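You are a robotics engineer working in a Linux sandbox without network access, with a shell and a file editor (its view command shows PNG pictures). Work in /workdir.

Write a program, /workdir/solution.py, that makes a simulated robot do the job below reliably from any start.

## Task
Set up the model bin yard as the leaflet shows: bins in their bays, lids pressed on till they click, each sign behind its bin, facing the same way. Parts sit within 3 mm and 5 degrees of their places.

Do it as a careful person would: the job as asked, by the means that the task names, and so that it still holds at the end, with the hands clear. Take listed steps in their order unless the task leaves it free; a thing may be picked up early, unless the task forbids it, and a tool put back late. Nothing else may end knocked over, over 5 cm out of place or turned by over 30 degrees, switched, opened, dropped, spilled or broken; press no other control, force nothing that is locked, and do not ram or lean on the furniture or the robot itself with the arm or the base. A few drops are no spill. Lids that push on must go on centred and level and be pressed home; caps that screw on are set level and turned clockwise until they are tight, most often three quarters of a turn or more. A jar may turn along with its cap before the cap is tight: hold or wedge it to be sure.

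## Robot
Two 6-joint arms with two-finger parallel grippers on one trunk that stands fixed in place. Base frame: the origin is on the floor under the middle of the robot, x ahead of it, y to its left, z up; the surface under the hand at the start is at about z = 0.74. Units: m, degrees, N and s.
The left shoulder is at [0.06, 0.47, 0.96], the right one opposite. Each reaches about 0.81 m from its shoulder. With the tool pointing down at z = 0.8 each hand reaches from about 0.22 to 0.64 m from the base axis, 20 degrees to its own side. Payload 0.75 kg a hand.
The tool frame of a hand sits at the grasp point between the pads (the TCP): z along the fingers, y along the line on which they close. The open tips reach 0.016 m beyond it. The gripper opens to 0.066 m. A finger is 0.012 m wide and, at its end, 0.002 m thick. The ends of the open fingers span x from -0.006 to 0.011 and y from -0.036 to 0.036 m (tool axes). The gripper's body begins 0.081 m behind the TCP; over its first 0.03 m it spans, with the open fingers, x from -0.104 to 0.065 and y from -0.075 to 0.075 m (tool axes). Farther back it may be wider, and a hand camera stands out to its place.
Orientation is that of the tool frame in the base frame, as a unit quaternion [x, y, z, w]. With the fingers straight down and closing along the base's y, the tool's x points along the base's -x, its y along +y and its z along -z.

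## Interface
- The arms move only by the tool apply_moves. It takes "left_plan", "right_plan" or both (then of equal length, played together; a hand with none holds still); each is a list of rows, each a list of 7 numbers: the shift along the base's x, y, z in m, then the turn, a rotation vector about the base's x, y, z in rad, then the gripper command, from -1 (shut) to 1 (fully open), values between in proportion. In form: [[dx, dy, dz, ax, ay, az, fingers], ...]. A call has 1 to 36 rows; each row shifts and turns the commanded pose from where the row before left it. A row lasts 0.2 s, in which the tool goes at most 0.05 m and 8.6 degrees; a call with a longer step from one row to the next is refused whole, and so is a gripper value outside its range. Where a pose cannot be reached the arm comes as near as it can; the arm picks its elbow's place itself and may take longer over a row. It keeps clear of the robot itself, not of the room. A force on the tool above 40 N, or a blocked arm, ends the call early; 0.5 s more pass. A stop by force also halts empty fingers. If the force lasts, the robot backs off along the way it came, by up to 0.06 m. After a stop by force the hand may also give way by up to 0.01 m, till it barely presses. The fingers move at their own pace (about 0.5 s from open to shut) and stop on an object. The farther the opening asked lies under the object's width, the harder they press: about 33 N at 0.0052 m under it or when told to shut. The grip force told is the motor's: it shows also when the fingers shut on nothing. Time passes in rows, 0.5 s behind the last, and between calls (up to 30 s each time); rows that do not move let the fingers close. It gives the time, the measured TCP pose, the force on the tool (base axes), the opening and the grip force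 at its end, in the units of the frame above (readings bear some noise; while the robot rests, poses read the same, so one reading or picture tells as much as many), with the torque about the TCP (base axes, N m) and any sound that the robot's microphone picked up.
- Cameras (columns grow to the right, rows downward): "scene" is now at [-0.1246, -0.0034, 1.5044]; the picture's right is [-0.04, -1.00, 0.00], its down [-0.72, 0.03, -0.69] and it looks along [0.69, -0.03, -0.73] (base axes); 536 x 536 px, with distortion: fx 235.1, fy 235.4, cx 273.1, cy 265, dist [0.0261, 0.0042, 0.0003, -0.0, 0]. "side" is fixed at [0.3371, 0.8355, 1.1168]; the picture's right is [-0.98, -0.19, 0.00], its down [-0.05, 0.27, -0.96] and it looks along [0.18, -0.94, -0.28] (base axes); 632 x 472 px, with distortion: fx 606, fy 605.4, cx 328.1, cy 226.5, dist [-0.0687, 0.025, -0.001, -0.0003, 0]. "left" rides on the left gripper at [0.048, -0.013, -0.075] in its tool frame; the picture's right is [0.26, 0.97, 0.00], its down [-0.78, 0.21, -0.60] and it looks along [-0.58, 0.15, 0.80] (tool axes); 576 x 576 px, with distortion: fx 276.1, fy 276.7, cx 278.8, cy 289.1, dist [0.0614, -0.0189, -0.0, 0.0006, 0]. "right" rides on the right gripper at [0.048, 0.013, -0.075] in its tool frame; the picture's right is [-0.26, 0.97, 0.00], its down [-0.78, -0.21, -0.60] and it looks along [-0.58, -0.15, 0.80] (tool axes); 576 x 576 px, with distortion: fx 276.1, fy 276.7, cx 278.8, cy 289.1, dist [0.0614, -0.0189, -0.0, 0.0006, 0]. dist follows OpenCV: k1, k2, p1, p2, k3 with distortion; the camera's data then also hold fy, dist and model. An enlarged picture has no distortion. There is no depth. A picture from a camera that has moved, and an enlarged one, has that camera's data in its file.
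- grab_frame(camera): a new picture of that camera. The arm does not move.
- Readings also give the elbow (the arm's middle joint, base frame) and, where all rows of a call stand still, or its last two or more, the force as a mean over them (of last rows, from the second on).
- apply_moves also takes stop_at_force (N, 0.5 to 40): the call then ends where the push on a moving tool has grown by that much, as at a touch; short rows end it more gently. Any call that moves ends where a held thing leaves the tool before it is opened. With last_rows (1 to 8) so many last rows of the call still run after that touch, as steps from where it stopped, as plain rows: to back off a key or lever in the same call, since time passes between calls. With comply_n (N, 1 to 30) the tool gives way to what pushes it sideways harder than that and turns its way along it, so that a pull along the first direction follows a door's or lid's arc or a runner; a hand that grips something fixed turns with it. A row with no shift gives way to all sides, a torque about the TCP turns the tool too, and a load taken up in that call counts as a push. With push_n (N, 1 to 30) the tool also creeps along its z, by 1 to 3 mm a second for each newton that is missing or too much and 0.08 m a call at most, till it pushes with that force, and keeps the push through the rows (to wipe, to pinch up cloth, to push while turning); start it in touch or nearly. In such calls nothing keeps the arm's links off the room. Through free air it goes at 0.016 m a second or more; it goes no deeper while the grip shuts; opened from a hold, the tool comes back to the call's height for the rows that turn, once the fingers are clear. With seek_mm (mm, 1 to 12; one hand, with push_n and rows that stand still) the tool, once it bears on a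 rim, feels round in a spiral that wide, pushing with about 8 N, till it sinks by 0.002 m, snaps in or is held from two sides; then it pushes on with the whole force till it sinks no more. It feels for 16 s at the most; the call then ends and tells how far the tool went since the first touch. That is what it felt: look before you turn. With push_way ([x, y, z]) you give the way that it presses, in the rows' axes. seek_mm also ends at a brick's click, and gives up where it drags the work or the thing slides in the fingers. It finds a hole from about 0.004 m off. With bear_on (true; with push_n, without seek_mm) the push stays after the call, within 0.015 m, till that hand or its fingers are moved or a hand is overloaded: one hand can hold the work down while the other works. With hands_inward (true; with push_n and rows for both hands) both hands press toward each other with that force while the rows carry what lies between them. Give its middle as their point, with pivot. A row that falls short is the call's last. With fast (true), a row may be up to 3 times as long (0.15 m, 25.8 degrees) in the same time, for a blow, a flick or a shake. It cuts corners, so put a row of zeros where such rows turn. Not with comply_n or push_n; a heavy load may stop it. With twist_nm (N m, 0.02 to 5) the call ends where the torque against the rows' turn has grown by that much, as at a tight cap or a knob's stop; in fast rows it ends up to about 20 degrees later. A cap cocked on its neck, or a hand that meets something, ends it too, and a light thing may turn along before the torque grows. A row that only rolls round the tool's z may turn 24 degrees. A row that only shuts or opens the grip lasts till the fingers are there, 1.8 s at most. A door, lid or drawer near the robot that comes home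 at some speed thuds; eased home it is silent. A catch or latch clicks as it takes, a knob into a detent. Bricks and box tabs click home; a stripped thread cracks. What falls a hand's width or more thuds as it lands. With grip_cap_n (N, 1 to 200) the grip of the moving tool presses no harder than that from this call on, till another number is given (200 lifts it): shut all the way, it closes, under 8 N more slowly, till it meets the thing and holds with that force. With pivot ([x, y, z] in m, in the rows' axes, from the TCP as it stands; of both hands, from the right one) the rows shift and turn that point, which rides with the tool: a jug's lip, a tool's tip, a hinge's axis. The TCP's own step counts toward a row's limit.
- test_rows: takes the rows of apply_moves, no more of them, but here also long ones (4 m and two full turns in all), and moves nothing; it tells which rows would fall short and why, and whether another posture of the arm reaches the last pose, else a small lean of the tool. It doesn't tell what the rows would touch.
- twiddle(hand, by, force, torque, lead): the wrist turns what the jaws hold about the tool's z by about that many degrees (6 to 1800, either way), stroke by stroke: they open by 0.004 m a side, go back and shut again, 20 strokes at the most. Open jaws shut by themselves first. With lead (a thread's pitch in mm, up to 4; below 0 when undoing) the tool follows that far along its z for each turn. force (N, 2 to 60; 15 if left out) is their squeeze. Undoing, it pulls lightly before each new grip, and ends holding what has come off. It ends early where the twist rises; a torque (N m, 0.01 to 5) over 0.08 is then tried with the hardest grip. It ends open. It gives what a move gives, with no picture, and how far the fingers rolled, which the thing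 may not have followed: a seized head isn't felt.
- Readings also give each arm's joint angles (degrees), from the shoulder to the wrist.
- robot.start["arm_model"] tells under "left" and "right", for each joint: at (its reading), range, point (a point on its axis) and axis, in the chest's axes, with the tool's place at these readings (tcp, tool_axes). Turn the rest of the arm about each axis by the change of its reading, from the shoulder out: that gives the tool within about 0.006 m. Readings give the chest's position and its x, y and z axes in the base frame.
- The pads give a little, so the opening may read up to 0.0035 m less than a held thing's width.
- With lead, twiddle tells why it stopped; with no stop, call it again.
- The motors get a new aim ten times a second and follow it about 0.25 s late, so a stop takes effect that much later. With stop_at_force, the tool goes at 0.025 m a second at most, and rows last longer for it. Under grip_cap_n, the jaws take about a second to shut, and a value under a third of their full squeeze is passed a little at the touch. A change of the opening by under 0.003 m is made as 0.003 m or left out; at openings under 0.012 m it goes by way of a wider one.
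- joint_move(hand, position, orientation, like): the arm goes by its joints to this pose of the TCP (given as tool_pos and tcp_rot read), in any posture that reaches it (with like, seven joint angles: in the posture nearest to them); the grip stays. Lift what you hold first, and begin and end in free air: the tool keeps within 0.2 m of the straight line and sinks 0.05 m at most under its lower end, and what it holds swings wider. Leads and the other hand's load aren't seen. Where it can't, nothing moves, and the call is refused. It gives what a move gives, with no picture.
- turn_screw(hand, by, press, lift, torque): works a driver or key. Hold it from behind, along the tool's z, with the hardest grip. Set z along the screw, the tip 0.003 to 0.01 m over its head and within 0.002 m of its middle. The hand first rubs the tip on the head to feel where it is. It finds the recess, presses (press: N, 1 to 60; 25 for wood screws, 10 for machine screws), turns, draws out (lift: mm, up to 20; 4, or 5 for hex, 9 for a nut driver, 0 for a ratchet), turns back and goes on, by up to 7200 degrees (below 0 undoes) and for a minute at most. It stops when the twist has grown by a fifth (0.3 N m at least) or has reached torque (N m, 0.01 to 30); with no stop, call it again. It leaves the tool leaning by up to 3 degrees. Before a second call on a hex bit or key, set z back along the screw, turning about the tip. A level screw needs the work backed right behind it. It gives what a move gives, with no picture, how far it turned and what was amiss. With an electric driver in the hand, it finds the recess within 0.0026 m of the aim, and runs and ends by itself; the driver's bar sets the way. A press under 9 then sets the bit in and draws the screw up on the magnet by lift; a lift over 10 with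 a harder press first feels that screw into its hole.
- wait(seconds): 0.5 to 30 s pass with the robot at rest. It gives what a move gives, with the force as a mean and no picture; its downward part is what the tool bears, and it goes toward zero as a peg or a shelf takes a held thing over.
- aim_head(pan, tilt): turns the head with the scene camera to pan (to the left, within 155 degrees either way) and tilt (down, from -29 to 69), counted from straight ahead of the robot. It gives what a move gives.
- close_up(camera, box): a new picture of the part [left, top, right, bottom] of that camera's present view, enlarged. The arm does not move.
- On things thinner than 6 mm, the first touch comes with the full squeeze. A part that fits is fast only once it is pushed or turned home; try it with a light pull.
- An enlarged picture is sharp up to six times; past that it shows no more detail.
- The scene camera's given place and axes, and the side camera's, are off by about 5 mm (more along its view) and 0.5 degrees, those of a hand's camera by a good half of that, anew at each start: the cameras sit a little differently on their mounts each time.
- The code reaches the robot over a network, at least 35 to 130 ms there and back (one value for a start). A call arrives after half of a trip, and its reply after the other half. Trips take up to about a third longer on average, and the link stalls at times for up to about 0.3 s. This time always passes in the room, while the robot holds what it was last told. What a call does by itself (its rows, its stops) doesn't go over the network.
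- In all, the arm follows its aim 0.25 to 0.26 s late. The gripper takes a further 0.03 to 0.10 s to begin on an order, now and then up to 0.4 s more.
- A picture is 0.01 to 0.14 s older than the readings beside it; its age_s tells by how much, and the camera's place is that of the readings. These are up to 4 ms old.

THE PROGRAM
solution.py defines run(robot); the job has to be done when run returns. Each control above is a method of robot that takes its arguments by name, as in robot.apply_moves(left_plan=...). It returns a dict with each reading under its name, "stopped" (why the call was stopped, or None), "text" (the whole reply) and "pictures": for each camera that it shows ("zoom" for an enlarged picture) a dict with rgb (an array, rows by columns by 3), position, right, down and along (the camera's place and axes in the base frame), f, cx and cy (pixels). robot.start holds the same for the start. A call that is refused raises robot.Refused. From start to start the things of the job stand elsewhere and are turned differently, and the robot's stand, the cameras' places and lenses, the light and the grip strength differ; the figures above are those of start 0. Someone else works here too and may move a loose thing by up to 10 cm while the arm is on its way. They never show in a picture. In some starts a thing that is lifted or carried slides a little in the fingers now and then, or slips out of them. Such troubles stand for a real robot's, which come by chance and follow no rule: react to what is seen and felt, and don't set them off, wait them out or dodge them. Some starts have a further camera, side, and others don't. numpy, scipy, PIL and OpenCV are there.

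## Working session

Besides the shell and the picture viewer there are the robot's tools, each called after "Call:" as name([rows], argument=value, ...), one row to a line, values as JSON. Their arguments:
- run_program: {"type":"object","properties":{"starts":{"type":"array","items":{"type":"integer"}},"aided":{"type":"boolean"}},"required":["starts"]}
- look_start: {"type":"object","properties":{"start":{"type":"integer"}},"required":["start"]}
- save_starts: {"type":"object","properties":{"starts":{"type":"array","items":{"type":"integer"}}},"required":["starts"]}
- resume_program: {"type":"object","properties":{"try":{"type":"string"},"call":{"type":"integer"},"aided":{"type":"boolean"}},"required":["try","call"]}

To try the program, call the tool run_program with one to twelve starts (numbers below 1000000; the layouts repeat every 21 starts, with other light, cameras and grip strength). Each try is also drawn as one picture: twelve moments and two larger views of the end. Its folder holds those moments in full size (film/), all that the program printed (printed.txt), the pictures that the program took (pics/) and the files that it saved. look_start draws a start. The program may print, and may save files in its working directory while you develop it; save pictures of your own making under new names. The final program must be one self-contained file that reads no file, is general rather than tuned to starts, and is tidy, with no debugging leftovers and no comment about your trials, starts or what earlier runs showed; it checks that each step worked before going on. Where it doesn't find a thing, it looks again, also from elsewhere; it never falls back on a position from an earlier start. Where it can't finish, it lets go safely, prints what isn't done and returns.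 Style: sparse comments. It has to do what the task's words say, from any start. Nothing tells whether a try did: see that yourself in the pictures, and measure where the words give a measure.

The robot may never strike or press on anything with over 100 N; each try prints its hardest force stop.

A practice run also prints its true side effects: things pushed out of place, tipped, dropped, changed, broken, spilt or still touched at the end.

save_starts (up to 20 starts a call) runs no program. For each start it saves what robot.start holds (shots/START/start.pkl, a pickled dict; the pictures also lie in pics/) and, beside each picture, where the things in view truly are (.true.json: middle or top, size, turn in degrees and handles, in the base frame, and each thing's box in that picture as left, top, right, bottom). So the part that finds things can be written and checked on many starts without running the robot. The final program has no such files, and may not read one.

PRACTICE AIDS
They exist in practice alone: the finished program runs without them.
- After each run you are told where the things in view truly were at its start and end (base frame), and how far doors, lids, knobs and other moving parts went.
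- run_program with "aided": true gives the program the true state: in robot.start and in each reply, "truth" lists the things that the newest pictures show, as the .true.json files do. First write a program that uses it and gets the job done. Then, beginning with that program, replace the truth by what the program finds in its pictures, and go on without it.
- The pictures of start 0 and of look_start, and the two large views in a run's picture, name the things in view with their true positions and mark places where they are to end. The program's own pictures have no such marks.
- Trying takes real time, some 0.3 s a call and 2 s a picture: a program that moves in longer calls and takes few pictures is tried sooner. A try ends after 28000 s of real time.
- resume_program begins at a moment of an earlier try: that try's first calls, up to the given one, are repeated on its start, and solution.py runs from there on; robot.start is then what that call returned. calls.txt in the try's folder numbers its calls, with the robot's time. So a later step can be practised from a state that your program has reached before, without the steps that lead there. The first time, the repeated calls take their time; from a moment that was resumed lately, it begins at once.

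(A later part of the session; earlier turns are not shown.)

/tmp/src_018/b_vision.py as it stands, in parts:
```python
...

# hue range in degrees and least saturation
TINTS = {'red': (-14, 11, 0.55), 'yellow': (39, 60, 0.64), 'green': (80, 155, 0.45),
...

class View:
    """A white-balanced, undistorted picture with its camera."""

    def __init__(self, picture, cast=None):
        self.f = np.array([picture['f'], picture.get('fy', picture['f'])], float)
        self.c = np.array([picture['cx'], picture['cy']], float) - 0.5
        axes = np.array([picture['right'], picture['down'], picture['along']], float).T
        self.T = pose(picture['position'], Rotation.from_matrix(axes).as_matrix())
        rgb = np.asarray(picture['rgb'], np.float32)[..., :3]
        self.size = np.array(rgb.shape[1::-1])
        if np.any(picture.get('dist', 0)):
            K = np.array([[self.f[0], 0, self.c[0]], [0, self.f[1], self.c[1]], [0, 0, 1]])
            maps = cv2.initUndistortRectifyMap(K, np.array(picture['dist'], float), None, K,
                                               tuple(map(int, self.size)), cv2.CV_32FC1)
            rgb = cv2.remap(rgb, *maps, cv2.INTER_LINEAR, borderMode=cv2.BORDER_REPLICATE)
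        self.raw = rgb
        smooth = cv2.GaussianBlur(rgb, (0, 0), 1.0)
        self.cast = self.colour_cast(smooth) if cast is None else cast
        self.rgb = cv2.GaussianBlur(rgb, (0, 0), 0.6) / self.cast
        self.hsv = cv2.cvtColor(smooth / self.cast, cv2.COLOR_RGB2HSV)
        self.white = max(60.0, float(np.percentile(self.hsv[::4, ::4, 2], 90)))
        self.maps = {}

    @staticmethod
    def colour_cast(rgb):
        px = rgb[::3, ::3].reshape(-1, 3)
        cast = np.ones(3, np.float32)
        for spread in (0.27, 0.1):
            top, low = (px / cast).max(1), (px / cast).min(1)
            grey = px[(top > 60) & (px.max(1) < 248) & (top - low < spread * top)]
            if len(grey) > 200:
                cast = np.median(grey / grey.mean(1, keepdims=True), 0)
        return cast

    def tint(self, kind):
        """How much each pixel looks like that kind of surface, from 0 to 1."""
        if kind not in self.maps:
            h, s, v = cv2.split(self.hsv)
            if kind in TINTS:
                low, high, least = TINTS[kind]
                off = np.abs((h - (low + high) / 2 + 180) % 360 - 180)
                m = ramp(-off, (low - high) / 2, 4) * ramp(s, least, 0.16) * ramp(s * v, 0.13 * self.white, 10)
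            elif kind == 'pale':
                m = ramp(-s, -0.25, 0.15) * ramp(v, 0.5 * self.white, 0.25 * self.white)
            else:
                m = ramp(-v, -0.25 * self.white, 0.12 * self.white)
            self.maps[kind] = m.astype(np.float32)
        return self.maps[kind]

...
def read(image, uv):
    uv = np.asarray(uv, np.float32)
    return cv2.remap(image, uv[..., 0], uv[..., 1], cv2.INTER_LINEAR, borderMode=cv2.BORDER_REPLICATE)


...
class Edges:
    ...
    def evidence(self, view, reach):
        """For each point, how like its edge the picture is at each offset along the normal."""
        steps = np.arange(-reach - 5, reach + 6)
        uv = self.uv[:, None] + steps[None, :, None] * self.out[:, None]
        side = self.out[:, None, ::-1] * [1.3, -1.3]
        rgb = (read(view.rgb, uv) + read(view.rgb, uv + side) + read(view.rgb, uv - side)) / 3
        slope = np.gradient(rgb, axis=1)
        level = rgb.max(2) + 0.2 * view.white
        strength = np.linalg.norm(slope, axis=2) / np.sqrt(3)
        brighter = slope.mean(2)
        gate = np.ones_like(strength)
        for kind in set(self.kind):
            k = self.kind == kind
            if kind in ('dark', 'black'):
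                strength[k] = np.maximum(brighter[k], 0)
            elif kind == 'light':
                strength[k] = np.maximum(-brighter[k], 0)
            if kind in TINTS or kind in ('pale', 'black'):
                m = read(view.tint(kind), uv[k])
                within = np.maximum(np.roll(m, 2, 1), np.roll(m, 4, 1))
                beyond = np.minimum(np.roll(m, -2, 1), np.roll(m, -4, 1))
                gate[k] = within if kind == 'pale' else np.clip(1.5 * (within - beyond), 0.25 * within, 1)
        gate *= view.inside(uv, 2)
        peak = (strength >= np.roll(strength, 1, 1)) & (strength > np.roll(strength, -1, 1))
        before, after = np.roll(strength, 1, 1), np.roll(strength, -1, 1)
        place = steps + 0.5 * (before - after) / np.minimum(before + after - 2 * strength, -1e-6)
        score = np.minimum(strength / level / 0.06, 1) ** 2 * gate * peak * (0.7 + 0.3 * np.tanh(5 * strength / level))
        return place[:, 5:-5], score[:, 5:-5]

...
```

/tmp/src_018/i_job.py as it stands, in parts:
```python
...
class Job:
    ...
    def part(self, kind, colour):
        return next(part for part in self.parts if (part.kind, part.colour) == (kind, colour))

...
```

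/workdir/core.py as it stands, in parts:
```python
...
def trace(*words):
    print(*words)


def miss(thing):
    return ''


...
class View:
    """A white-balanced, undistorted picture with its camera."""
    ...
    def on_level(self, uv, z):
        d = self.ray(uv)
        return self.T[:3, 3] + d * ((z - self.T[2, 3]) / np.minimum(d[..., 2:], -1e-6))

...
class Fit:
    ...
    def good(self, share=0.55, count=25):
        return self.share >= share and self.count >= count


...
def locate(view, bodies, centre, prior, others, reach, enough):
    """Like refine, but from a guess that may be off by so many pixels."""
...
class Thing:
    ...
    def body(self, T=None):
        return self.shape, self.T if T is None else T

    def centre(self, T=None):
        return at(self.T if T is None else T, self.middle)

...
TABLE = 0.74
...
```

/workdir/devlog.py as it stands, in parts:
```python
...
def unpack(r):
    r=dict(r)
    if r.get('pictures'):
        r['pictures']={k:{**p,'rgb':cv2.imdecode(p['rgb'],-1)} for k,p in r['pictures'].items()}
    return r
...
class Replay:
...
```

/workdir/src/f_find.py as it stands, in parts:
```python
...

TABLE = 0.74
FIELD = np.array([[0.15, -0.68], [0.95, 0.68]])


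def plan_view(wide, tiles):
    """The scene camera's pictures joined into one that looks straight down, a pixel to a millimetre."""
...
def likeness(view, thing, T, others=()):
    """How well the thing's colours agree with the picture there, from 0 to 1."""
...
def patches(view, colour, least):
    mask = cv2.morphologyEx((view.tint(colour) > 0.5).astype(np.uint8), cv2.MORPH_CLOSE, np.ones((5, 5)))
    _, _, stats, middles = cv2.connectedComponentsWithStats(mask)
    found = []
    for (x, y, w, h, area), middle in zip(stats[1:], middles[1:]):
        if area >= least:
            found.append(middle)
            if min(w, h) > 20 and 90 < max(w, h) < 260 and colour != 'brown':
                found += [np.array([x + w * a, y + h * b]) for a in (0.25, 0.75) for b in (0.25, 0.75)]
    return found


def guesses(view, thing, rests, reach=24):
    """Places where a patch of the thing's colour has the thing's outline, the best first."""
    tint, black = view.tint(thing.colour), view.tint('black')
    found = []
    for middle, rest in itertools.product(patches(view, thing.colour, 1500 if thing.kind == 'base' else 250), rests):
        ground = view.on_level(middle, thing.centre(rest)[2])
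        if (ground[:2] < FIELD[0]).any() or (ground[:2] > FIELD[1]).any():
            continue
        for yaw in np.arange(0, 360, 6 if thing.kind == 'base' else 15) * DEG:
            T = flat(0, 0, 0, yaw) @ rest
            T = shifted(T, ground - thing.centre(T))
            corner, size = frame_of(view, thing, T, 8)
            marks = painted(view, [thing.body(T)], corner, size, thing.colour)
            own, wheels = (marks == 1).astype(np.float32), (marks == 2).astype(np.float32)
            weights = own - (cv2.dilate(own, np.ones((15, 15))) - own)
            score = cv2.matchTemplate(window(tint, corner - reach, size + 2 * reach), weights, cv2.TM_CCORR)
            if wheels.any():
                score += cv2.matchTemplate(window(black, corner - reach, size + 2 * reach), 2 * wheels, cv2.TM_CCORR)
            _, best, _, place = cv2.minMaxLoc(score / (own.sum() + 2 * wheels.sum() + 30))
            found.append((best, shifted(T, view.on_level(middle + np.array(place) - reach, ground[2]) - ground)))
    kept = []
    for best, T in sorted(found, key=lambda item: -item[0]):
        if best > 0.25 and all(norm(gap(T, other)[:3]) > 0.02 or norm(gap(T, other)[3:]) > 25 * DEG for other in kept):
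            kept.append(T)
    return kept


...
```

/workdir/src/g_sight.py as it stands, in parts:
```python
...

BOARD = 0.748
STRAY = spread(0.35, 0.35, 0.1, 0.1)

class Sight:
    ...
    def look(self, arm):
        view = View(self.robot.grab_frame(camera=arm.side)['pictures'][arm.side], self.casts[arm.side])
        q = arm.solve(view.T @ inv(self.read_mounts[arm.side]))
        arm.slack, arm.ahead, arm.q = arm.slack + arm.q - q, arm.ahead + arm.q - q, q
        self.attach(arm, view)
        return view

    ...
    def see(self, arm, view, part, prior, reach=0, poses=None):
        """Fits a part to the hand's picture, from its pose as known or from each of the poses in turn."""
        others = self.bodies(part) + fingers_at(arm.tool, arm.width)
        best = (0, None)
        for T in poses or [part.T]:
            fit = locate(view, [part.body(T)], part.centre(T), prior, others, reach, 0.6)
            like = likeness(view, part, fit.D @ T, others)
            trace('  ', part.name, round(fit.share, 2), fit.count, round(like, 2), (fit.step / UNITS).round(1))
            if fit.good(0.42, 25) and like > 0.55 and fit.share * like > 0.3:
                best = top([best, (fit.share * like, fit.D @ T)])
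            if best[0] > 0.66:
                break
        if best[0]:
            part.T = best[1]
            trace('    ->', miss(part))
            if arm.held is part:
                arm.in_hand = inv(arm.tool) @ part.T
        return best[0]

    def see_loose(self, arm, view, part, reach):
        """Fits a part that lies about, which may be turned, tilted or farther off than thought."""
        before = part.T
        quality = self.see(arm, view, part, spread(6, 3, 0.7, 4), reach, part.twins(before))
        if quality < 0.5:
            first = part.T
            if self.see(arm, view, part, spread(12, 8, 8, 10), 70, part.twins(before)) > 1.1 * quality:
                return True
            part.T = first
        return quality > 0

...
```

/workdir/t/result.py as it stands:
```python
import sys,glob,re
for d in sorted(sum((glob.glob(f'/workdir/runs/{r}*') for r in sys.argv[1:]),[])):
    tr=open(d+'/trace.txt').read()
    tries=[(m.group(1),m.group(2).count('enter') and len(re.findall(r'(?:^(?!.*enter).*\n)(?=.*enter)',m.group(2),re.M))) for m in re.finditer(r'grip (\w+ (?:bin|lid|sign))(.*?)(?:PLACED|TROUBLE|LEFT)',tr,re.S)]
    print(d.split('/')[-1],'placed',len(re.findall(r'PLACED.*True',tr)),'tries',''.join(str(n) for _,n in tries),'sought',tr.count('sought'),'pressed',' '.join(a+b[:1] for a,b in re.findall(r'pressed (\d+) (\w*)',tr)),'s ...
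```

Call:
run_program(starts=[7,13,14,15], aided=true)

```text
start 7: the program ran to its end; ended at 571 s after 459 calls; force stops 0; side effects: none; picture: runs/019_start7/film.png
truly, at the start (base frame, m): bin yard base middle [0.501, -0.001, 0.76], turned 161.0 degrees; blue model bin middle [0.644, 0.337, 0.786], turned -165.0 degrees; apple core sign middle [0.69, -0.302, 0.815], turned -90.0 degrees; yellow model bin middle [0.537, 0.339, 0.786], turned -177.0 degrees; cracked cup sign middle [0.63, -0.402, 0.815], turned -90.0 degrees; red model bin middle [0.619, 0.236, 0.786], turned 173.0 degrees; light bulb sign middle [0.63, -0.302, 0.815], turned -90.0 degrees; green model bin middle [0.527, 0.222, 0.786], turned 80.0 degrees; bottle sign middle [0.69, -0.402, 0.815], turned -90.0 degrees; blue bin lid middle [0.487, -0.402, 0.76], turned -90.0 degrees; yellow bin lid middle [0.574, -0.402, 0.76], turned -90.0 degrees; red bin lid middle [0.489, -0.284, 0.76], turned -166.0 degrees; green bin lid middle [0.574, -0.302, 0.76], turned -90.0 degrees
truly, at the end (base frame, m): bin yard base middle [0.334, -0.134, 0.76], turned -89.0 degrees; blue model bin middle [0.318, -0.011, 0.787], turned -89.0 degrees; apple core sign middle [0.39, -0.011, 0.825], turned -89.0 degrees; yellow model bin middle [0.319, -0.093, 0.787], turned -90.0 degrees; cracked cup sign middle [0.391, -0.092, 0.825], turned -89.0 degrees; red model bin middle [0.32, -0.175, 0.787], turned -89.0 degrees; light bulb sign middle [0.392, -0.174, 0.825], turned -89.0 degrees; green model bin middle [0.321, -0.258, 0.787], turned -89.0 degrees; bottle sign middle [0.393, -0.256, 0.825], turned -89.0 degrees; blue bin lid middle [0.314, -0.011, 0.833], turned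 -90.0 degrees; yellow bin lid middle [0.315, -0.093, 0.833], turned -89.0 degrees; red bin lid middle [0.316, -0.175, 0.833], turned -89.0 degrees; green bin lid middle [0.317, -0.258, 0.833], turned -88.0 degrees; green two-by-four brick middle [0.451, 0.7, 0.752], turned 91.0 degrees; blue two-by-two brick middle [0.511, 0.683, 0.752], turned -92.0 degrees; lid and sign board middle [0.584, -0.352, 0.755], turned -90.0 degrees
The bin yard is set up.

start 13: the program ran to its end; ended at 672 s after 550 calls; force stops 0; side effects: none; picture: runs/019_start13/film.png
truly, at the start (base frame, m): bin yard base middle [0.512, 0.038, 0.76], turned -5.0 degrees; blue model bin middle [0.623, 0.339, 0.786], turned -73.0 degrees; apple core sign middle [0.69, -0.302, 0.815], turned -90.0 degrees; yellow model bin middle [0.512, 0.318, 0.786], turned -161.0 degrees; cracked cup sign middle [0.63, -0.402, 0.815], turned -90.0 degrees; red model bin middle [0.645, 0.242, 0.786], turned 23.0 degrees; light bulb sign middle [0.63, -0.302, 0.815], turned -90.0 degrees; green model bin middle [0.522, 0.201, 0.786], turned 59.0 degrees; bottle sign middle [0.69, -0.402, 0.815], turned -90.0 degrees; blue bin lid middle [0.486, -0.402, 0.76], turned -90.0 degrees; yellow bin lid middle [0.573, -0.402, 0.76], turned -90.0 degrees; red bin lid middle [0.482, -0.291, 0.76], turned 56.0 degrees; green bin lid middle [0.573, -0.302, 0.76], turned -90.0 degrees; model bin board middle [0.573, 0.275, 0.744], turned -81.0 degrees
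truly, at the end (base frame, m): bin yard base middle [0.327, -0.145, 0.76], turned -90.0 degrees; blue model bin middle [0.314, -0.022, 0.787], turned -90.0 degrees; apple core sign middle [0.385, -0.022, 0.825], turned -90.0 degrees; yellow model bin middle [0.312, -0.103, 0.787], turned -90.0 degrees; cracked cup sign middle [0.385, -0.104, 0.825], turned -90.0 degrees; red model bin middle [0.312, -0.186, 0.787], turned -90.0 degrees; light bulb sign middle [0.384, -0.186, 0.825], turned -90.0 degrees; green model bin middle [0.312, -0.268, 0.787], turned -90.0 degrees; bottle sign middle [0.384, -0.268, 0.825], turned -90.0 degrees; blue bin lid middle [0.31, -0.022, 0.833], turned -91.0 degrees; yellow bin lid middle [0.308, -0.103, 0.833], turned -89.0 degrees; red bin lid middle [0.308, -0.186, 0.833], turned 90.0 degrees; green bin lid middle [0.308, -0.268, 0.833], turned -90.0 degrees; green two-by-four brick middle [0.451, 0.7, 0.752], turned 91.0 degrees; blue two-by-two brick middle [0.511, 0.683, 0.752], turned -92.0 degrees; lid and sign board middle [0.586, -0.352, 0.755], turned -90.0 degrees
the base slipped out
the yellow bin is not where it was
The bin yard is set up.

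start 14: the program ran to its end; ended at 632 s after 462 calls; force stops 0; side effects: none; picture: runs/019_start14/film.png
truly, at the start (base frame, m): bin yard base middle [0.508, -0.114, 0.76], turned 160.0 degrees; blue model bin middle [0.642, 0.282, 0.786], turned -78.0 degrees; apple core sign middle [0.687, -0.333, 0.815], turned -88.0 degrees; yellow model bin middle [0.529, 0.27, 0.786], turned -166.0 degrees; cracked cup sign middle [0.631, -0.435, 0.815], turned -88.0 degrees; red model bin middle [0.659, 0.19, 0.786], turned 117.0 degrees; light bulb sign middle [0.627, -0.335, 0.815], turned -88.0 degrees; green model bin middle [0.542, 0.155, 0.786], turned 24.0 degrees; bottle sign middle [0.691, -0.433, 0.815], turned -88.0 degrees; blue bin lid middle [0.488, -0.441, 0.76], turned -88.0 degrees; yellow bin lid middle [0.574, -0.437, 0.76], turned -88.0 degrees; red bin lid middle [0.484, -0.341, 0.76], turned -88.0 degrees; green bin lid middle [0.571, -0.338, 0.76], turned -88.0 degrees; lid and sign board middle [0.584, -0.387, 0.755], turned -88.0 degrees
truly, at the end (base frame, m): bin yard base middle [0.334, -0.145, 0.76], turned -92.0 degrees; blue model bin middle [0.325, -0.021, 0.787], turned -93.0 degrees; apple core sign middle [0.398, -0.024, 0.825], turned -92.0 degrees; yellow model bin middle [0.322, -0.103, 0.787], turned -93.0 degrees; cracked cup sign middle [0.394, -0.107, 0.825], turned -92.0 degrees; red model bin middle [0.318, -0.186, 0.787], turned -92.0 degrees; light bulb sign middle [0.39, -0.188, 0.825], turned -93.0 degrees; green model bin middle [0.315, -0.267, 0.787], turned -93.0 degrees; bottle sign middle [0.387, -0.27, 0.825], turned -92.0 degrees; blue bin lid middle [0.321, -0.021, 0.833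], turned -93.0 degrees; yellow bin lid middle [0.318, -0.103, 0.833], turned -92.0 degrees; red bin lid middle [0.314, -0.185, 0.833], turned -92.0 degrees; green bin lid middle [0.311, -0.267, 0.833], turned -93.0 degrees; green two-by-four brick middle [0.451, 0.65, 0.752], turned 91.0 degrees; blue two-by-two brick middle [0.511, 0.633, 0.752], turned -92.0 degrees; black two-by-four building plate middle [0.583, 0.619, 0.745], turned -89.0 degrees
the yellow bin is not where it was
The bin yard is set up.

start 15: the program ran to its end; ended at 774 s after 435 calls; force stops 0; side effects: none; picture: runs/019_start15/film.png
truly, at the start (base frame, m): bin yard base middle [0.515, -0.037, 0.76], turned -99.0 degrees; blue model bin middle [0.65, 0.337, 0.786], turned -81.0 degrees; apple core sign middle [0.69, -0.302, 0.815], turned -90.0 degrees; yellow model bin middle [0.562, 0.344, 0.786], turned 31.0 degrees; cracked cup sign middle [0.63, -0.402, 0.815], turned -90.0 degrees; red model bin middle [0.647, 0.23, 0.786], turned 6.0 degrees; light bulb sign middle [0.63, -0.302, 0.815], turned -90.0 degrees; green model bin middle [0.542, 0.224, 0.786], turned -99.0 degrees; bottle sign middle [0.69, -0.402, 0.815], turned -90.0 degrees; blue bin lid middle [0.486, -0.402, 0.76], turned -90.0 degrees; yellow bin lid middle [0.573, -0.402, 0.76], turned -90.0 degrees; red bin lid middle [0.486, -0.302, 0.76], turned -90.0 degrees; green bin lid middle [0.573, -0.302, 0.76], turned -90.0 degrees; green two-by-four brick middle [0.451, 0.7, 0.752], turned 91.0 degrees; blue two-by-two brick middle [0.511, 0.683, 0.752], turned -92.0 degrees; black two-by-four building plate middle [0.583, 0.669, 0.745], turned -89.0 degrees
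truly, at the end (base frame, m): bin yard base middle [0.329, 0.151, 0.76], turned -88.0 degrees; blue model bin middle [0.312, 0.274, 0.787], turned -89.0 degrees; apple core sign middle [0.69, -0.302, 0.815], turned -90.0 degrees; yellow model bin middle [0.562, 0.347, 0.786], turned 31.0 degrees; cracked cup sign middle [0.63, -0.402, 0.815], turned -90.0 degrees; red model bin middle [0.317, 0.11, 0.787], turned -88.0 degrees; light bulb sign middle [0.63, -0.302, 0.815], turned -90.0 degrees; green model bin middle [0.318, 0.027, 0.787], turned -88.0 degrees; bottle sign middle [0.69, -0.402, 0.815], turned -90.0 degrees; blue bin lid middle [0.486, -0.402, 0.76], turned -90.0 degrees; yellow bin lid middle [0.573, -0.402, 0.76], turned -90.0 degrees; red bin lid middle [0.486, -0.302, 0.76], turned -90.0 degrees; green bin lid middle [0.573, -0.302, 0.76], turned -90.0 degrees; green two-by-four brick middle [0.451, 0.7, 0.752], turned 91.0 degrees; blue two-by-two brick middle [0.511, 0.683, 0.752], turned -92.0 degrees; black two-by-four building plate middle [0.583, 0.669, 0.745], turned -89.0 degrees
the yellow bin is not where it was
the yellow bin is not where it was
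the yellow bin is not where it was
the yellow bin is not where it was
the yellow bin is not where it was
the yellow bin is not where it was
the yellow bin is not where it was
the yellow bin is not where it was
the base is not where it was
the base is not where it was
the yellow bin is not where it was
the yellow bin is not where it was
the yellow bin is not where it was
Not done: yellow bin, blue lid, yellow lid, red lid, green lid, blue sign, yellow sign, red sign, green sign
```

```bash
cd /workdir && ./py t/result.py 019 | cut -c1-500; for r in 13 14 15; do echo == $r; grep -B9 -m2 'TROUBLE' runs/019_start$r/trace.txt | cut -c1-140; done; grep -B6 -m1 'TROUBLE the base is not' runs/019_start15/trace.txt | cut -c1-140
```

```text
019_start13 placed 12 tries 113122111231 sought 0 pressed 18s 18 24 30 18s 18s slides 6 ['[62 99s] TROUBLE the base slipped out', '[144 194s] TROUBLE the yellow bin is not where it was', '[550 672s] cpu 112']
019_start14 placed 11 tries 112211111111 sought 0 pressed 18s 18s 18s 18s slides 3 ['[112 181s] TROUBLE the yellow bin is not where it was', '[275 423s] PLACED blue lid False [-0.7  0.6  1.5 -3.9  3.2 -0.2]', '[462 632s] cpu 129']
019_start15 placed 3 tries 1312 sought 0 pressed  slides 2 ['[136 207s] TROUBLE the yellow bin is not where it was', '[147 235s] TROUBLE the yellow bin is not where it was', '[158 260s] TROUBLE the yellow bin is not where it was', '[169 280s] TROUBLE the yellow bin is not where it was', '[181 307s] TROUBLE the yellow bin is not where it was', '[192 328s] TROUBLE the yellow bin is not where it was', '[229 382s] TROUBLE the yellow bin is not where it was', '[240 407s] TROUBLE the yellow bin is not
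019_start7 placed 12 tries 212211111111 sought 0 pressed 18s 18s 18s 18s slides 3 ['[459 571s] cpu 93']
== 13
[51 86s] base off [-135.118  109.369    0.       0.       0.     -66.452]
[51 86s] slide left [-20.     58.     28.333] [ 0.     0.276 -0.961] 18 18
[53 90s]   base left 0.99 489 [ 0.5  0.1  0.   0.  -0.  -0. ]
[53 90s]     -> err[-0.4  1.7  0. ] yaw 0.4 tilt 0.0/0 [ 0.2  0.1  0.3 -0.2 -0.3  2.7]
[55 91s]   base left 0.97 417 [ 0.  0.  0.  0. -0. -0.]
[55 91s]     -> err[-0.4  1.7  0. ] yaw 0.4 tilt 0.0/0 [ 0.2  0.1  0.3 -0.2 -0.3  2.7]
[58 94s] grip base 0.031 [-1.  -0.1 -0.2 -0.   0.3  0. ]
[61 96s]   track 0.95 6 err[-0.7  1.6  0. ] yaw -0.2 tilt 0.0/0 0.0333 [ 12.8 -13.   -8.7] [15.2 -2.7 -4.5  1.4 -0.  13.7]
[62 99s]    ! ['stopped in row 8 (left hand): the held thing left the tool; the commanded pose is now the measured one']
[62 99s] TROUBLE the base slipped out
--
[141 188s] TAKE yellow bin True 22.678358125252473 [ 0.     0.174 -0.985] 0.047
[144 194s]    yellow bin 0.15 19 0.49 [23.2 -5.5  5.1  0.   0.1  0.2]
[144 194s]    yellow bin 0.19 27 0.49 [21.6 -1.4 13.4  0.4 -0.1 -2.2]
[144 194s]    yellow bin 0.08 12 0.45 [21.2 -6.4  8.  -0.1  0.  -0.3]
[144 194s]    yellow bin 0.19 35 0.51 [20.3  6.6 20.2 -0.4 -0.1 -1.9]
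[144 194s]    yellow bin 0.38 43 0.77 [46.6 -1.9  5.3 -1.5 -4.9  3.6]
[144 194s]    yellow bin 0.38 48 0.71 [39.5  0.8 10.6 -0.9 -2.7  1.3]
[144 194s]    yellow bin 0.27 35 0.7 [44.2  0.   8.1  0.6 -6.8  6.6]
[144 194s]    yellow bin 0.25 41 0.63 [ 34.6   2.9  11.9  -3.  -11.9  -5.1]
[144 194s] TROUBLE the yellow bin is not where it was
== 14
[109 174s] TAKE yellow bin True 22.664814731168605 [ 0.     0.174 -0.985] 0.047
[112 181s]    yellow bin 0.09 12 0.27 [19.8 -9.8  4.3 -0.2  0.1  6.1]
[112 181s]    yellow bin 0.12 19 0.35 [18.8  4.  14.9 -0.3  0.2  8.2]
[112 181s]    yellow bin 0.12 21 0.33 [18.1  3.8 15.  -0.6  0.   6.8]
[112 181s]    yellow bin 0.1 21 0.01 [-14.2  -2.    9.1   0.1  -0.1  -4.8]
[112 181s]    yellow bin 0.19 25 0.6 [ 40.5   1.5   5.6   4.4 -11.4  -5.4]
[112 181s]    yellow bin 0.2 32 0.42 [22.4  6.3 18.3 -4.  -3.9  6. ]
[112 181s]    yellow bin 0.2 29 0.57 [ 39.7   2.5   9.2   3.3 -11.6  -4.5]
[112 181s]    yellow bin 0.21 34 0.58 [ 41.8   2.2   7.7   2.3 -12.8  -4.6]
[112 181s] TROUBLE the yellow bin is not where it was
== 15
[133 199s] TAKE yellow bin True 21.918947772943817 [ 0.     0.174 -0.985] 0.047
[136 207s]    yellow bin 0.68 111 0.32 [-0.2 -0.6  0.9 -0.2 -0.1 -0.1]
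[136 207s]    yellow bin 0.46 88 0.28 [-0.8  0.2 -2.4  0.9 -0.1 -0.4]
[136 207s]    yellow bin 0.6 108 0.28 [-0.1 -0.6  0.9 -0.2 -0.1 -0.3]
[136 207s]    yellow bin 0.49 97 0.27 [-0.7 -1.2  1.9  1.6  0.4 -0.3]
[136 207s]    yellow bin 0.68 111 0.32 [-0.1 -0.6  0.9 -0.2 -0.1 -0.1]
[136 207s]    yellow bin 0.48 93 0.29 [-2.9  0.5 -0.   2.4  5.   1. ]
[136 207s]    yellow bin 0.59 107 0.28 [-0.  -0.7  1.  -0.3 -0.2 -0.3]
[136 207s]    yellow bin 0.48 96 0.29 [-3.   0.4  0.   2.3  5.1  1. ]
[136 207s] TROUBLE the yellow bin is not where it was
--
[145 220s] TAKE yellow bin True 21.923608678443756 [ 0.    -0.174 -0.985] 0.047
[147 235s]    yellow bin 0.77 138 0.5 [-0.1 -0.8  0.5  0.1  0.4 -0. ]
[147 235s]    yellow bin 0.52 105 0.43 [ 0.6 -0.   1.5 -1.5 -0.4 -0.1]
[147 235s]    yellow bin 0.69 113 0.44 [ 0.  -0.8  0.4  0.1  0.1  0.1]
[147 235s]    yellow bin 0.51 100 0.43 [-1.5 -0.9  1.8 -1.2 -0.3 -0. ]
[147 235s]    yellow bin 0.77 138 0.5 [-0.1 -0.8  0.5  0.1  0.4 -0. ]
[147 235s]    yellow bin 0.52 103 0.44 [ 1.4 -0.6  0.9 -1.8 -2.1  0.4]
[147 235s]    yellow bin 0.69 113 0.44 [-0.  -0.8  0.4  0.1  0.2  0. ]
[147 235s]    yellow bin 0.54 106 0.45 [ 1.3 -0.5  1.  -1.8 -1.8  0.3]
[147 235s] TROUBLE the yellow bin is not where it was
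[277 468s] enter [ 2.7  0.1  7.4  0.  -0.4  0. ] [0.9 0.4 9.7]
[278 469s] enter [ 5.1 -0.1  6.4 -0.  -0.7 -0.4] [ 1.5  1.1 10.5]
[279 469s] down [ 7.2 -1.   4.  -0.3 -0.7 -0.3] [ 4.  -0.8 14.3]
[280 470s] down [ 6.3 -0.9  3.4 -0.5 -0.6  0.1] [ 6.9 -1.9 15.4]
[281 470s]   base left 0.67 143 [-0.2 -0.  -0.2 -0.  -0.  -0. ]
[281 470s]   base left 0.67 143 [-0.2 -0.  -0.2 -0.  -0.  -0. ]
[281 470s] TROUBLE the base is not where it was
```

```bash
cd /workdir && ./py t/rep.py 019_start15 used 136 147 273 281 >/dev/null
```

```text
(no output)
```

View /tmp/m.png

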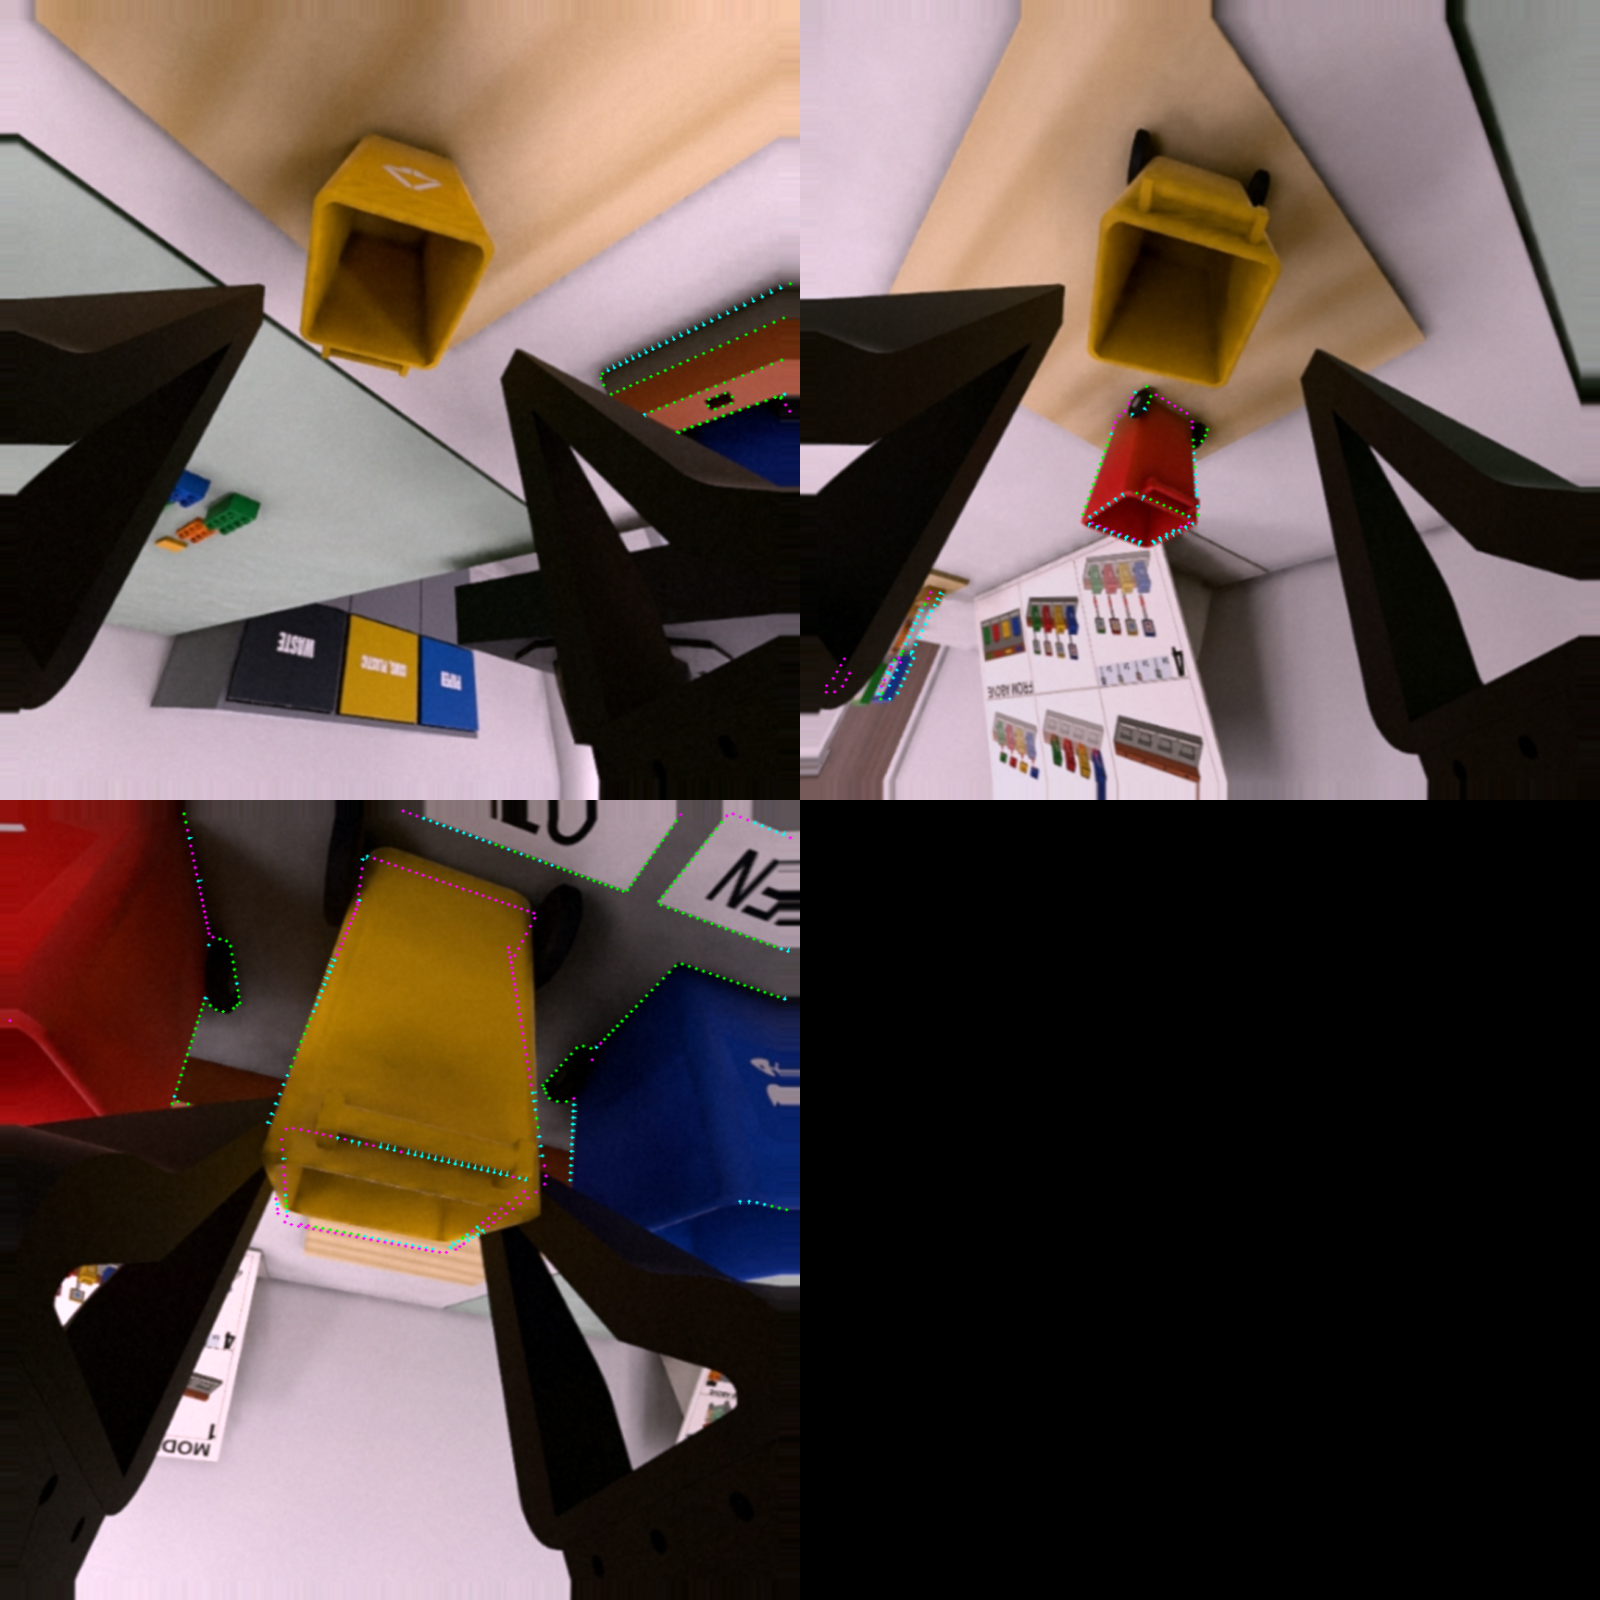

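```bash
cd /workdir && cat > /tmp/c.py <<'E'
from dbg import *
import devlog
def table_cast(v):
    uv=np.stack(np.meshgrid(np.arange(0,v.size[0],4),np.arange(0,v.size[1],4)),-1)
    g=v.on_level(uv,TABLE); m=(g[...,0]>.25)&(g[...,0]<.7)&(g[...,1]>-.55)&(g[...,1]<.33)
    px=cv2.GaussianBlur(v.raw,(0,0),1)[::4,::4][m]; cast=np.ones(3); n=0
    for s in(.27,.1):
        top,low=(px/cast).max(1),(px/cast).min(1); grey=px[(top>60)&(px.max(1)<248)&(top-low<s*top)]
        n=len(grey)
        if n>200: cast=np.median(grey/grey.mean(1,keepdims=True),0)
    return cast,n
for run in('019_start15','019_start13','019_start14','019_start7','018_start11','018_start12'):
    rp=devlog.Replay(run)
    for cam in('left','right','scene'):
        v=View(rp.start['pictures'][cam]); c0=v.cast; t0=table_cast(v)
        L=[table_cast(View(devlog.unpack(r)['pictures'][cam])) for n,k,r in rp.calls[1:] if n=='grab_frame' and k['camera']==cam][:40]
        C=np.array([c for c,n in L if n>500])
        print(run,cam,'start',c0,'zone',t0[0],t0[1],'later',*((np.median(C,0),C.std(0),len(C),len(L)) if len(C) else ()))
E
./py /tmp/c.py
```

```text
019_start15 left start [1.006 1.067 0.928] zone [1. 1. 1.] 0 later [1.057 1.006 0.937] [0.002 0.001 0.002] 37 40
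019_start15 right start [1.018 1.011 0.972] zone [1.016 1.011 0.973] 7557 later [1.017 1.012 0.973] [0.001 0.    0.001] 13 13
019_start15 scene start [1.014 1.011 0.974] zone [1.018 1.016 0.966] 1018 later [1.019 1.016 0.966] [0. 0. 0.] 14 14
019_start13 left start [1.051 1.005 0.944] zone [1.049 1.004 0.947] 6879 later [1.054 1.005 0.94 ] [0.003 0.001 0.004] 37 40
019_start13 right start [1.032 1.014 0.955] zone [1.025 1.016 0.959] 1076 later [1.024 1.015 0.961] [0.004 0.001 0.004] 40 40
019_start13 scene start [0.998 1.012 0.989] zone [0.999 1.013 0.988] 639 later [0.998 1.012 0.989] [0. 0. 0.] 3 3
019_start14 left start [1.078 1.004 0.918] zone [1.077 1.004 0.919] 4393 later [1.08  1.005 0.916] [0.004 0.001 0.004] 35 40
019_start14 right start [1.061 1.009 0.931] zone [1.059 1.009 0.932] 5430 later [1.062 1.01  0.928] [0.002 0.001 0.003] 40 40
019_start14 scene start [1.063 0.995 0.941] zone [1.073 0.999 0.928] 697 later [1.072 0.999 0.929] [0. 0. 0.] 3 3
019_start7 left start [1.019 1.003 0.978] zone [1.018 1.003 0.979] 5270 later [1.02  1.005 0.976] [0.003 0.001 0.004] 37 40
019_start7 right start [1.088 0.994 0.919] zone [1.084 0.996 0.92 ] 1233 later [1.083 0.995 0.921] [0.003 0.001 0.003] 40 40
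019_start7 scene start [1.014 1.001 0.985] zone [1.019 1.005 0.976] 1129 later [1.019 1.005 0.976] [0. 0. 0.] 2 2
018_start11 left start [1.082 1.008 0.91 ] zone [1.081 1.008 0.911] 7998 later [1.082 1.01  0.909] [0.003 0.002 0.005] 36 40
018_start11 right start [1.043 1.016 0.942] zone [1.042 1.016 0.942] 6831 later [1.044 1.016 0.94 ] [0.002 0.    0.002] 40 40
018_start11 scene start [1.051 1.01  0.939] zone [1.056 1.014 0.93 ] 659 later [1.056 1.014 0.93 ] [0. 0. 0.] 2 2
018_start12 left start [1.053 0.994 0.953] zone [1.053 0.994 0.954] 7438 later [1.055 0.994 0.95 ] [0.004 0.001 0.004] 37 40
018_start12 right start [1.061 0.993 0.947] zone [1.059 0.994 0.947] 5166 later [1.059 0.995 0.947] [0.004 0.001 0.004] 40 40
018_start12 scene start [1.015 1.001 0.986] zone [1.022 1.006 0.972] 952 later [1.021 1.006 0.974] [0. 0. 0.] 1 1
```

```bash
cd /workdir && python3 - <<'E'
def sub(path,old,new):
    s=open(path).read(); assert old in s,(path,old[:60]); open(path,'w').write(s.replace(old,new,1))
p='src/b_vision.py'
sub(p,'''        self.cast = self.colour_cast(smooth) if cast is None else cast
''','''        self.cast = self.colour_cast(smooth, cast)
''')
s=open(p).read(); a=s.index('    @staticmethod\n    def colour_cast'); b=s.index('    def tint(')
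s=s[:a]+'''    def colour_cast(self, rgb, before):
        """The colour of the white table top, or the cast known before if little of it shows."""
        uv = np.stack(np.meshgrid(*(np.arange(0, n, 3) for n in self.size)), -1)
        px = rgb[::3, ::3][within(self.on_level(uv, TABLE), WHITE_TOP)]
        cast = np.ones(3, np.float32) if before is None else before
        for leeway in (0.27, 0.1):
            high, low = (px / cast).max(1), (px / cast).min(1)
            grey = px[(high > 60) & (px.max(1) < 248) & (high - low < leeway * high)]
            if len(grey) < (300 if before is None else 3000):
                return cast if before is None else before
            cast = np.median(grey / grey.mean(1, keepdims=True), 0)
        return cast

'''+s[b:]
s=s.replace('''# hue range in degrees''','''TABLE, BOARD = 0.74, 0.748
# corners of the stretch of table that is searched, and of its white middle
FIELD = np.array([[0.15, -0.68], [0.95, 0.68]])
WHITE_TOP = np.array([[0.25, -0.55], [0.7, 0.33]])
# hue range in degrees''')
s=s.replace('''class View:''','''def within(P, corners):
    return ((P[..., :2] > corners[0]) & (P[..., :2] < corners[1])).all(-1)


class View:''')
s=s.replace("within = np.maximum(np.roll(m, 2, 1)","inner = np.maximum(np.roll(m, 2, 1)").replace("gate[k] = within if kind == 'pale' else np.clip(1.5 * (within - beyond), 0.25 * within, 1)","gate[k] = inner if kind == 'pale' else np.clip(1.5 * (inner - beyond), 0.25 * inner, 1)")
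open(p,'w').write(s)
sub('src/f_find.py','''TABLE = 0.74
FIELD = np.array([[0.15, -0.68], [0.95, 0.68]])


''','')
sub('src/f_find.py',"if (ground[:2] < FIELD[0]).any() or (ground[:2] > FIELD[1]).any():","if not within(ground, FIELD):")
p='src/g_sight.py'
sub(p,"BOARD = 0.748\n","")
sub(p,'''self.casts[arm.side])
        q =''','''self.casts[arm.side])
        self.casts[arm.side] = view.cast
        q =''')
s=open(p).read(); a=s.index('        best = (0, None)\n        for T in poses or'); b=s.index('    def see_loose')
s=s[:a]+'''        found = []
        for T in poses or [part.T]:
            fit = locate(view, [part.body(T)], part.centre(T), prior, others, reach, 0.6)
            like = likeness(view, part, fit.D @ T, others)
            trace('  ', part.name, round(fit.share, 2), fit.count, round(like, 2), (fit.step / UNITS).round(1))
            found.append((fit.share * like * fit.good(0.42, 25), fit.D @ T))
            if found[-1][0] > 0.5 and fit.share > 0.75:
                break
        quality, T = top(found)
        if quality < 0.3:
            return 0
        part.T = T
        trace('    ->', miss(part))
        if arm.held is part:
            arm.in_hand = inv(arm.tool) @ part.T
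        return quality

'''+s[b:]
open(p,'w').write(s)
E
for r in 13 7; do grep -E 'grip \w+ (bin|lid|sign)|above|hover|enter|seen|pressed' runs/019_start$r/trace.txt | awk '/grip/{printf "\n%s %s:",$4,$5;next}{gsub(/ +/," ");sub(/^\[[0-9]+ [0-9]+s\] /,"");split($0,a,/[][]/);split(a[2],v," ");printf " %s(%s,%s,%s)",substr(a[1],1,1),v[1],v[2],v[3]}' | head -10; echo; done
```

```text
blue bin: a(0.2,1.5,14.2) h(1.8,-1.8,13.5) h(0.3,0.1,11.5) e(-0.2,-0.1,6.4) s(-0.1,0.9,-0.6)
yellow bin: a(1.1,0.7,16.9) h(1.1,-0.7,12.9) h(0.7,-0.2,10.9) e(-1.4,-1.5,2.5) s(1.2,0.4,0.)
green bin: a(0.6,-0.5,15.2) h(1.,-1.7,15.3) h(2.6,-1.3,14.8) h(2.,-0.8,13.8) h(-1.2,2.4,8.6) h(-1.8,1.9,9.2) h(-0.,1.1,8.8) e(0.2,1.1,8.6) e(0.8,0.8,8.6) a(1.9,0.3,15.9) h(0.8,-0.1,16.2) h(0.4,0.5,14.4) e(0.,0.9,8.8) e(0.3,0.6,8.9) a(-0.5,1.2,14.4) h(0.1,-0.8,14.2) h(0.9,0.5,13.6) h(0.7,0.5,12.5) h(0.2,0.6,10.9) e(-0.1,-0.4,5.5) s(-0.1,0.7,-0.2)
red bin: a(1.5,1.6,14.1) h(1.2,-0.,14.2) h(-0.,-1.,12.2) h(-1.2,0.9,9.7) h(-0.1,0.2,11.1) e(-0.8,0.1,6.8) e(-2.6,-0.1,2.2) s(0.1,0.8,0.2)
blue lid: a(0.8,1.3,11.) h(-1.5,-1.,11.2) h(-0.7,-0.2,9.4) h(-1.1,-1.2,8.3) h(0.8,2.1,7.7) h(0.5,0.4,7.1) e(1.6,1.7,6.) e(2.,3.3,4.9) a(1.2,0.8,12.1) h(0.5,0.2,10.4) e(0.5,0.7,2.3) p(1.1,4.,1.6)
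red lid: a(1.6,0.6,12.3) h(0.2,-0.6,10.) e(1.3,1.3,2.3) p(2.4,2.4,2.) p(2.7,2.7,1.8) p(2.9,4.4,1.5) a(1.7,-0.9,12.) h(0.4,-2.5,9.9) h(-1.7,-1.8,6.8) h(-0.9,-1.1,6.3) h(0.1,0.6,6.8) e(-0.3,0.1,1.) p(0.3,0.2,0.)
green lid: a(2.9,1.1,10.5) h(3.,1.3,11.8) h(-0.1,-1.2,8.6) h(-1.1,-1.2,6.7) h(-0.3,-0.1,7.3) e(-0.3,0.3,1.4) p(1.7,0.9,0.1)
yellow lid: a(0.1,-0.5,10.6) e(0.9,1.,3.9) e(1.5,1.1,3.2)
yellow sign: a(0.5,0.3,27.1) h(0.5,-2.2,24.2) h(0.3,0.3,24.1) e(0.5,0.1,14.9) s(-0.3,0.4,0.3)


yellow bin: a(0.5,0.1,14.1) e(4.3,-3.4,8.4) e(5.7,-4.7,7.9) a(0.6,-1.2,17.) h(-0.5,0.9,13.2) h(-0.6,-0.7,10.5) h(1.1,0.5,10.6) h(2.4,0.7,12.2) h(0.9,-0.5,13.8) h(-0.1,0.4,12.7) e(-1.8,1.,4.2) s(-0.2,-0.2,-0.3)
green bin: a(-0.7,-1.1,14.9) h(-0.4,-0.6,15.4) h(0.2,-0.6,14.3) e(-0.9,0.9,4.8) s(0.4,0.4,-0.2)
blue bin: a(1.4,0.3,15.3) h(0.,1.2,12.7) h(-0.5,-1.,12.) h(-1.2,-0.1,11.7) h(-0.1,0.6,10.7) e(-2.,1.,5.1) s(-0.7,0.9,2.8) a(0.,-0.8,16.1) h(-0.6,0.3,12.4) h(0.2,-0.5,12.2) e(-2.,0.4,2.5) s(-0.,0.8,0.)
red bin: a(1.2,-0.2,14.1) h(-1.,0.6,11.3) h(-0.6,1.1,11.5) h(1.3,0.9,12.2) h(-0.3,-0.6,12.2) e(0.9,-3.,8.1) e(1.,-3.2,8.1) a(0.,-0.3,17.4) h(-0.6,0.,14.7) e(-1.4,0.9,5.4) s(-0.3,0.8,-0.2)
blue lid: a(-0.6,0.4,9.2) h(0.9,-1.4,7.5) h(1.1,-0.5,6.6) h(0.9,-1.,7.) h(0.5,-0.7,7.6) h(0.5,1.,8.9) h(-0.,0.9,8.4) e(1.1,2.6,3.9) e(2.2,2.3,2.9) p(2.6,0.6,1.2)
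red lid: a(-0.7,1.9,10.8) h(-0.8,-2.1,9.3) h(-0.,1.,8.3) h(1.2,0.1,8.1) h(1.,0.6,7.6) h(-0.8,0.1,7.4) h(-0.8,0.2,7.5) e(-0.,-0.5,2.3) p(1.1,-0.3,0.7)
green lid: a(-0.3,2.,10.2) h(0.,0.3,10.1) e(0.7,-0.3,1.6) p(1.4,0.1,1.)
yellow lid: a(0.7,-1.2,12.5) h(-0.2,-0.8,10.2) h(0.,0.4,8.4) e(-0.5,-0.6,2.5) p(2.4,2.1,1.)
yellow sign: a(-1.2,-0.5,23.3) h(-1.4,0.6,23.5) h(1.,0.4,23.9) h(-0.1,-0.1,22.3) e(-0.1,-0.4,15.9) s(0.,0.6,0.3)
```

```bash
cd /workdir && ls runs/019_start14 runs/019_start14/film; du -sh runs; df -h /workdir | tail -1; awk '/^\[(27[0-9]|28[0-2]) /' runs/019_start14/trace.txt | grep -v 'base right' | cut -c1-130; ./py t/rep.py 019_start14 used 265 275 >/dev/null
```

```text
runs/019_start14:
calls.pkl
calls.txt
core_used.py
film
film.png
pics
printed.txt
solution.py
trace.txt

runs/019_start14/film:
00_0s.png
01_20s.png
02_69s.png
03_97s.png
04_126s.png
05_165s.png
06_227s.png
07_285s.png
08_354s.png
09_437s.png
10_538s.png
11_632s.png
1.5G	runs
/dev/vda        252G  3.2G   78G   4% /
[270 418s] enter [-0.9 -1.   2.6  0.3  0.  -0.1] [-0.9 -1.9  4.4]
[271 419s] down [-0.5  0.   2.2  0.3 -0.1 -0.1] [-4.8 -5.7  7.7]
[272 421s]    ! ['heard: snap']
[272 421s] pressed 18 snap [ 1.2  2.9  1.1  0.7 -0.5 -0.1] [-2.6 -4.7 21.4]
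[275 423s]    blue lid 0.76 147 0.95 [-1.3 -1.5  0.4 -4.6  3.7 -0.1]
[275 423s]     -> err[-3.7  4.9  1.5] yaw 1.0 tilt 5.1/0
[275 423s]     -> err[-2.5  3.9  0. ] yaw 0.2 tilt 0.0/0 [-0.  -0.2 -0.4  2.9 -0.2  1.5]
[275 423s] PLACED blue lid False [-0.7  0.6  1.5 -3.9  3.2 -0.2]
[275 423s] TAKE red lid True 21.116830504813073 [-0.  0. -1.] 0.011
[278 430s]    red lid 0.96 163 0.96 [-0.2 -3.2  0.3  0.4  1.  -0.3]
[278 430s]     -> err[-0.1  5.1 -0. ] yaw 0.8 tilt 0.9/0
[278 430s]    yellow lid 0.0 0 0.0 [0. 0. 0. 0. 0. 0.]
[278 430s]    green lid 0.82 141 0.97 [ 0.4 -3.4 -0.2 -0.  -0.1 -0. ]
[278 430s]     -> err[ 0.1  6.3 -0.4] yaw 0.9 tilt 0.3/0
[280 432s]    red lid 0.9 156 0.96 [-0.   0.  -0.1  0.3  0.4 -0. ]
[280 432s]     -> err[-0.2  5.1 -0.1] yaw 0.7 tilt 1.4/0
```

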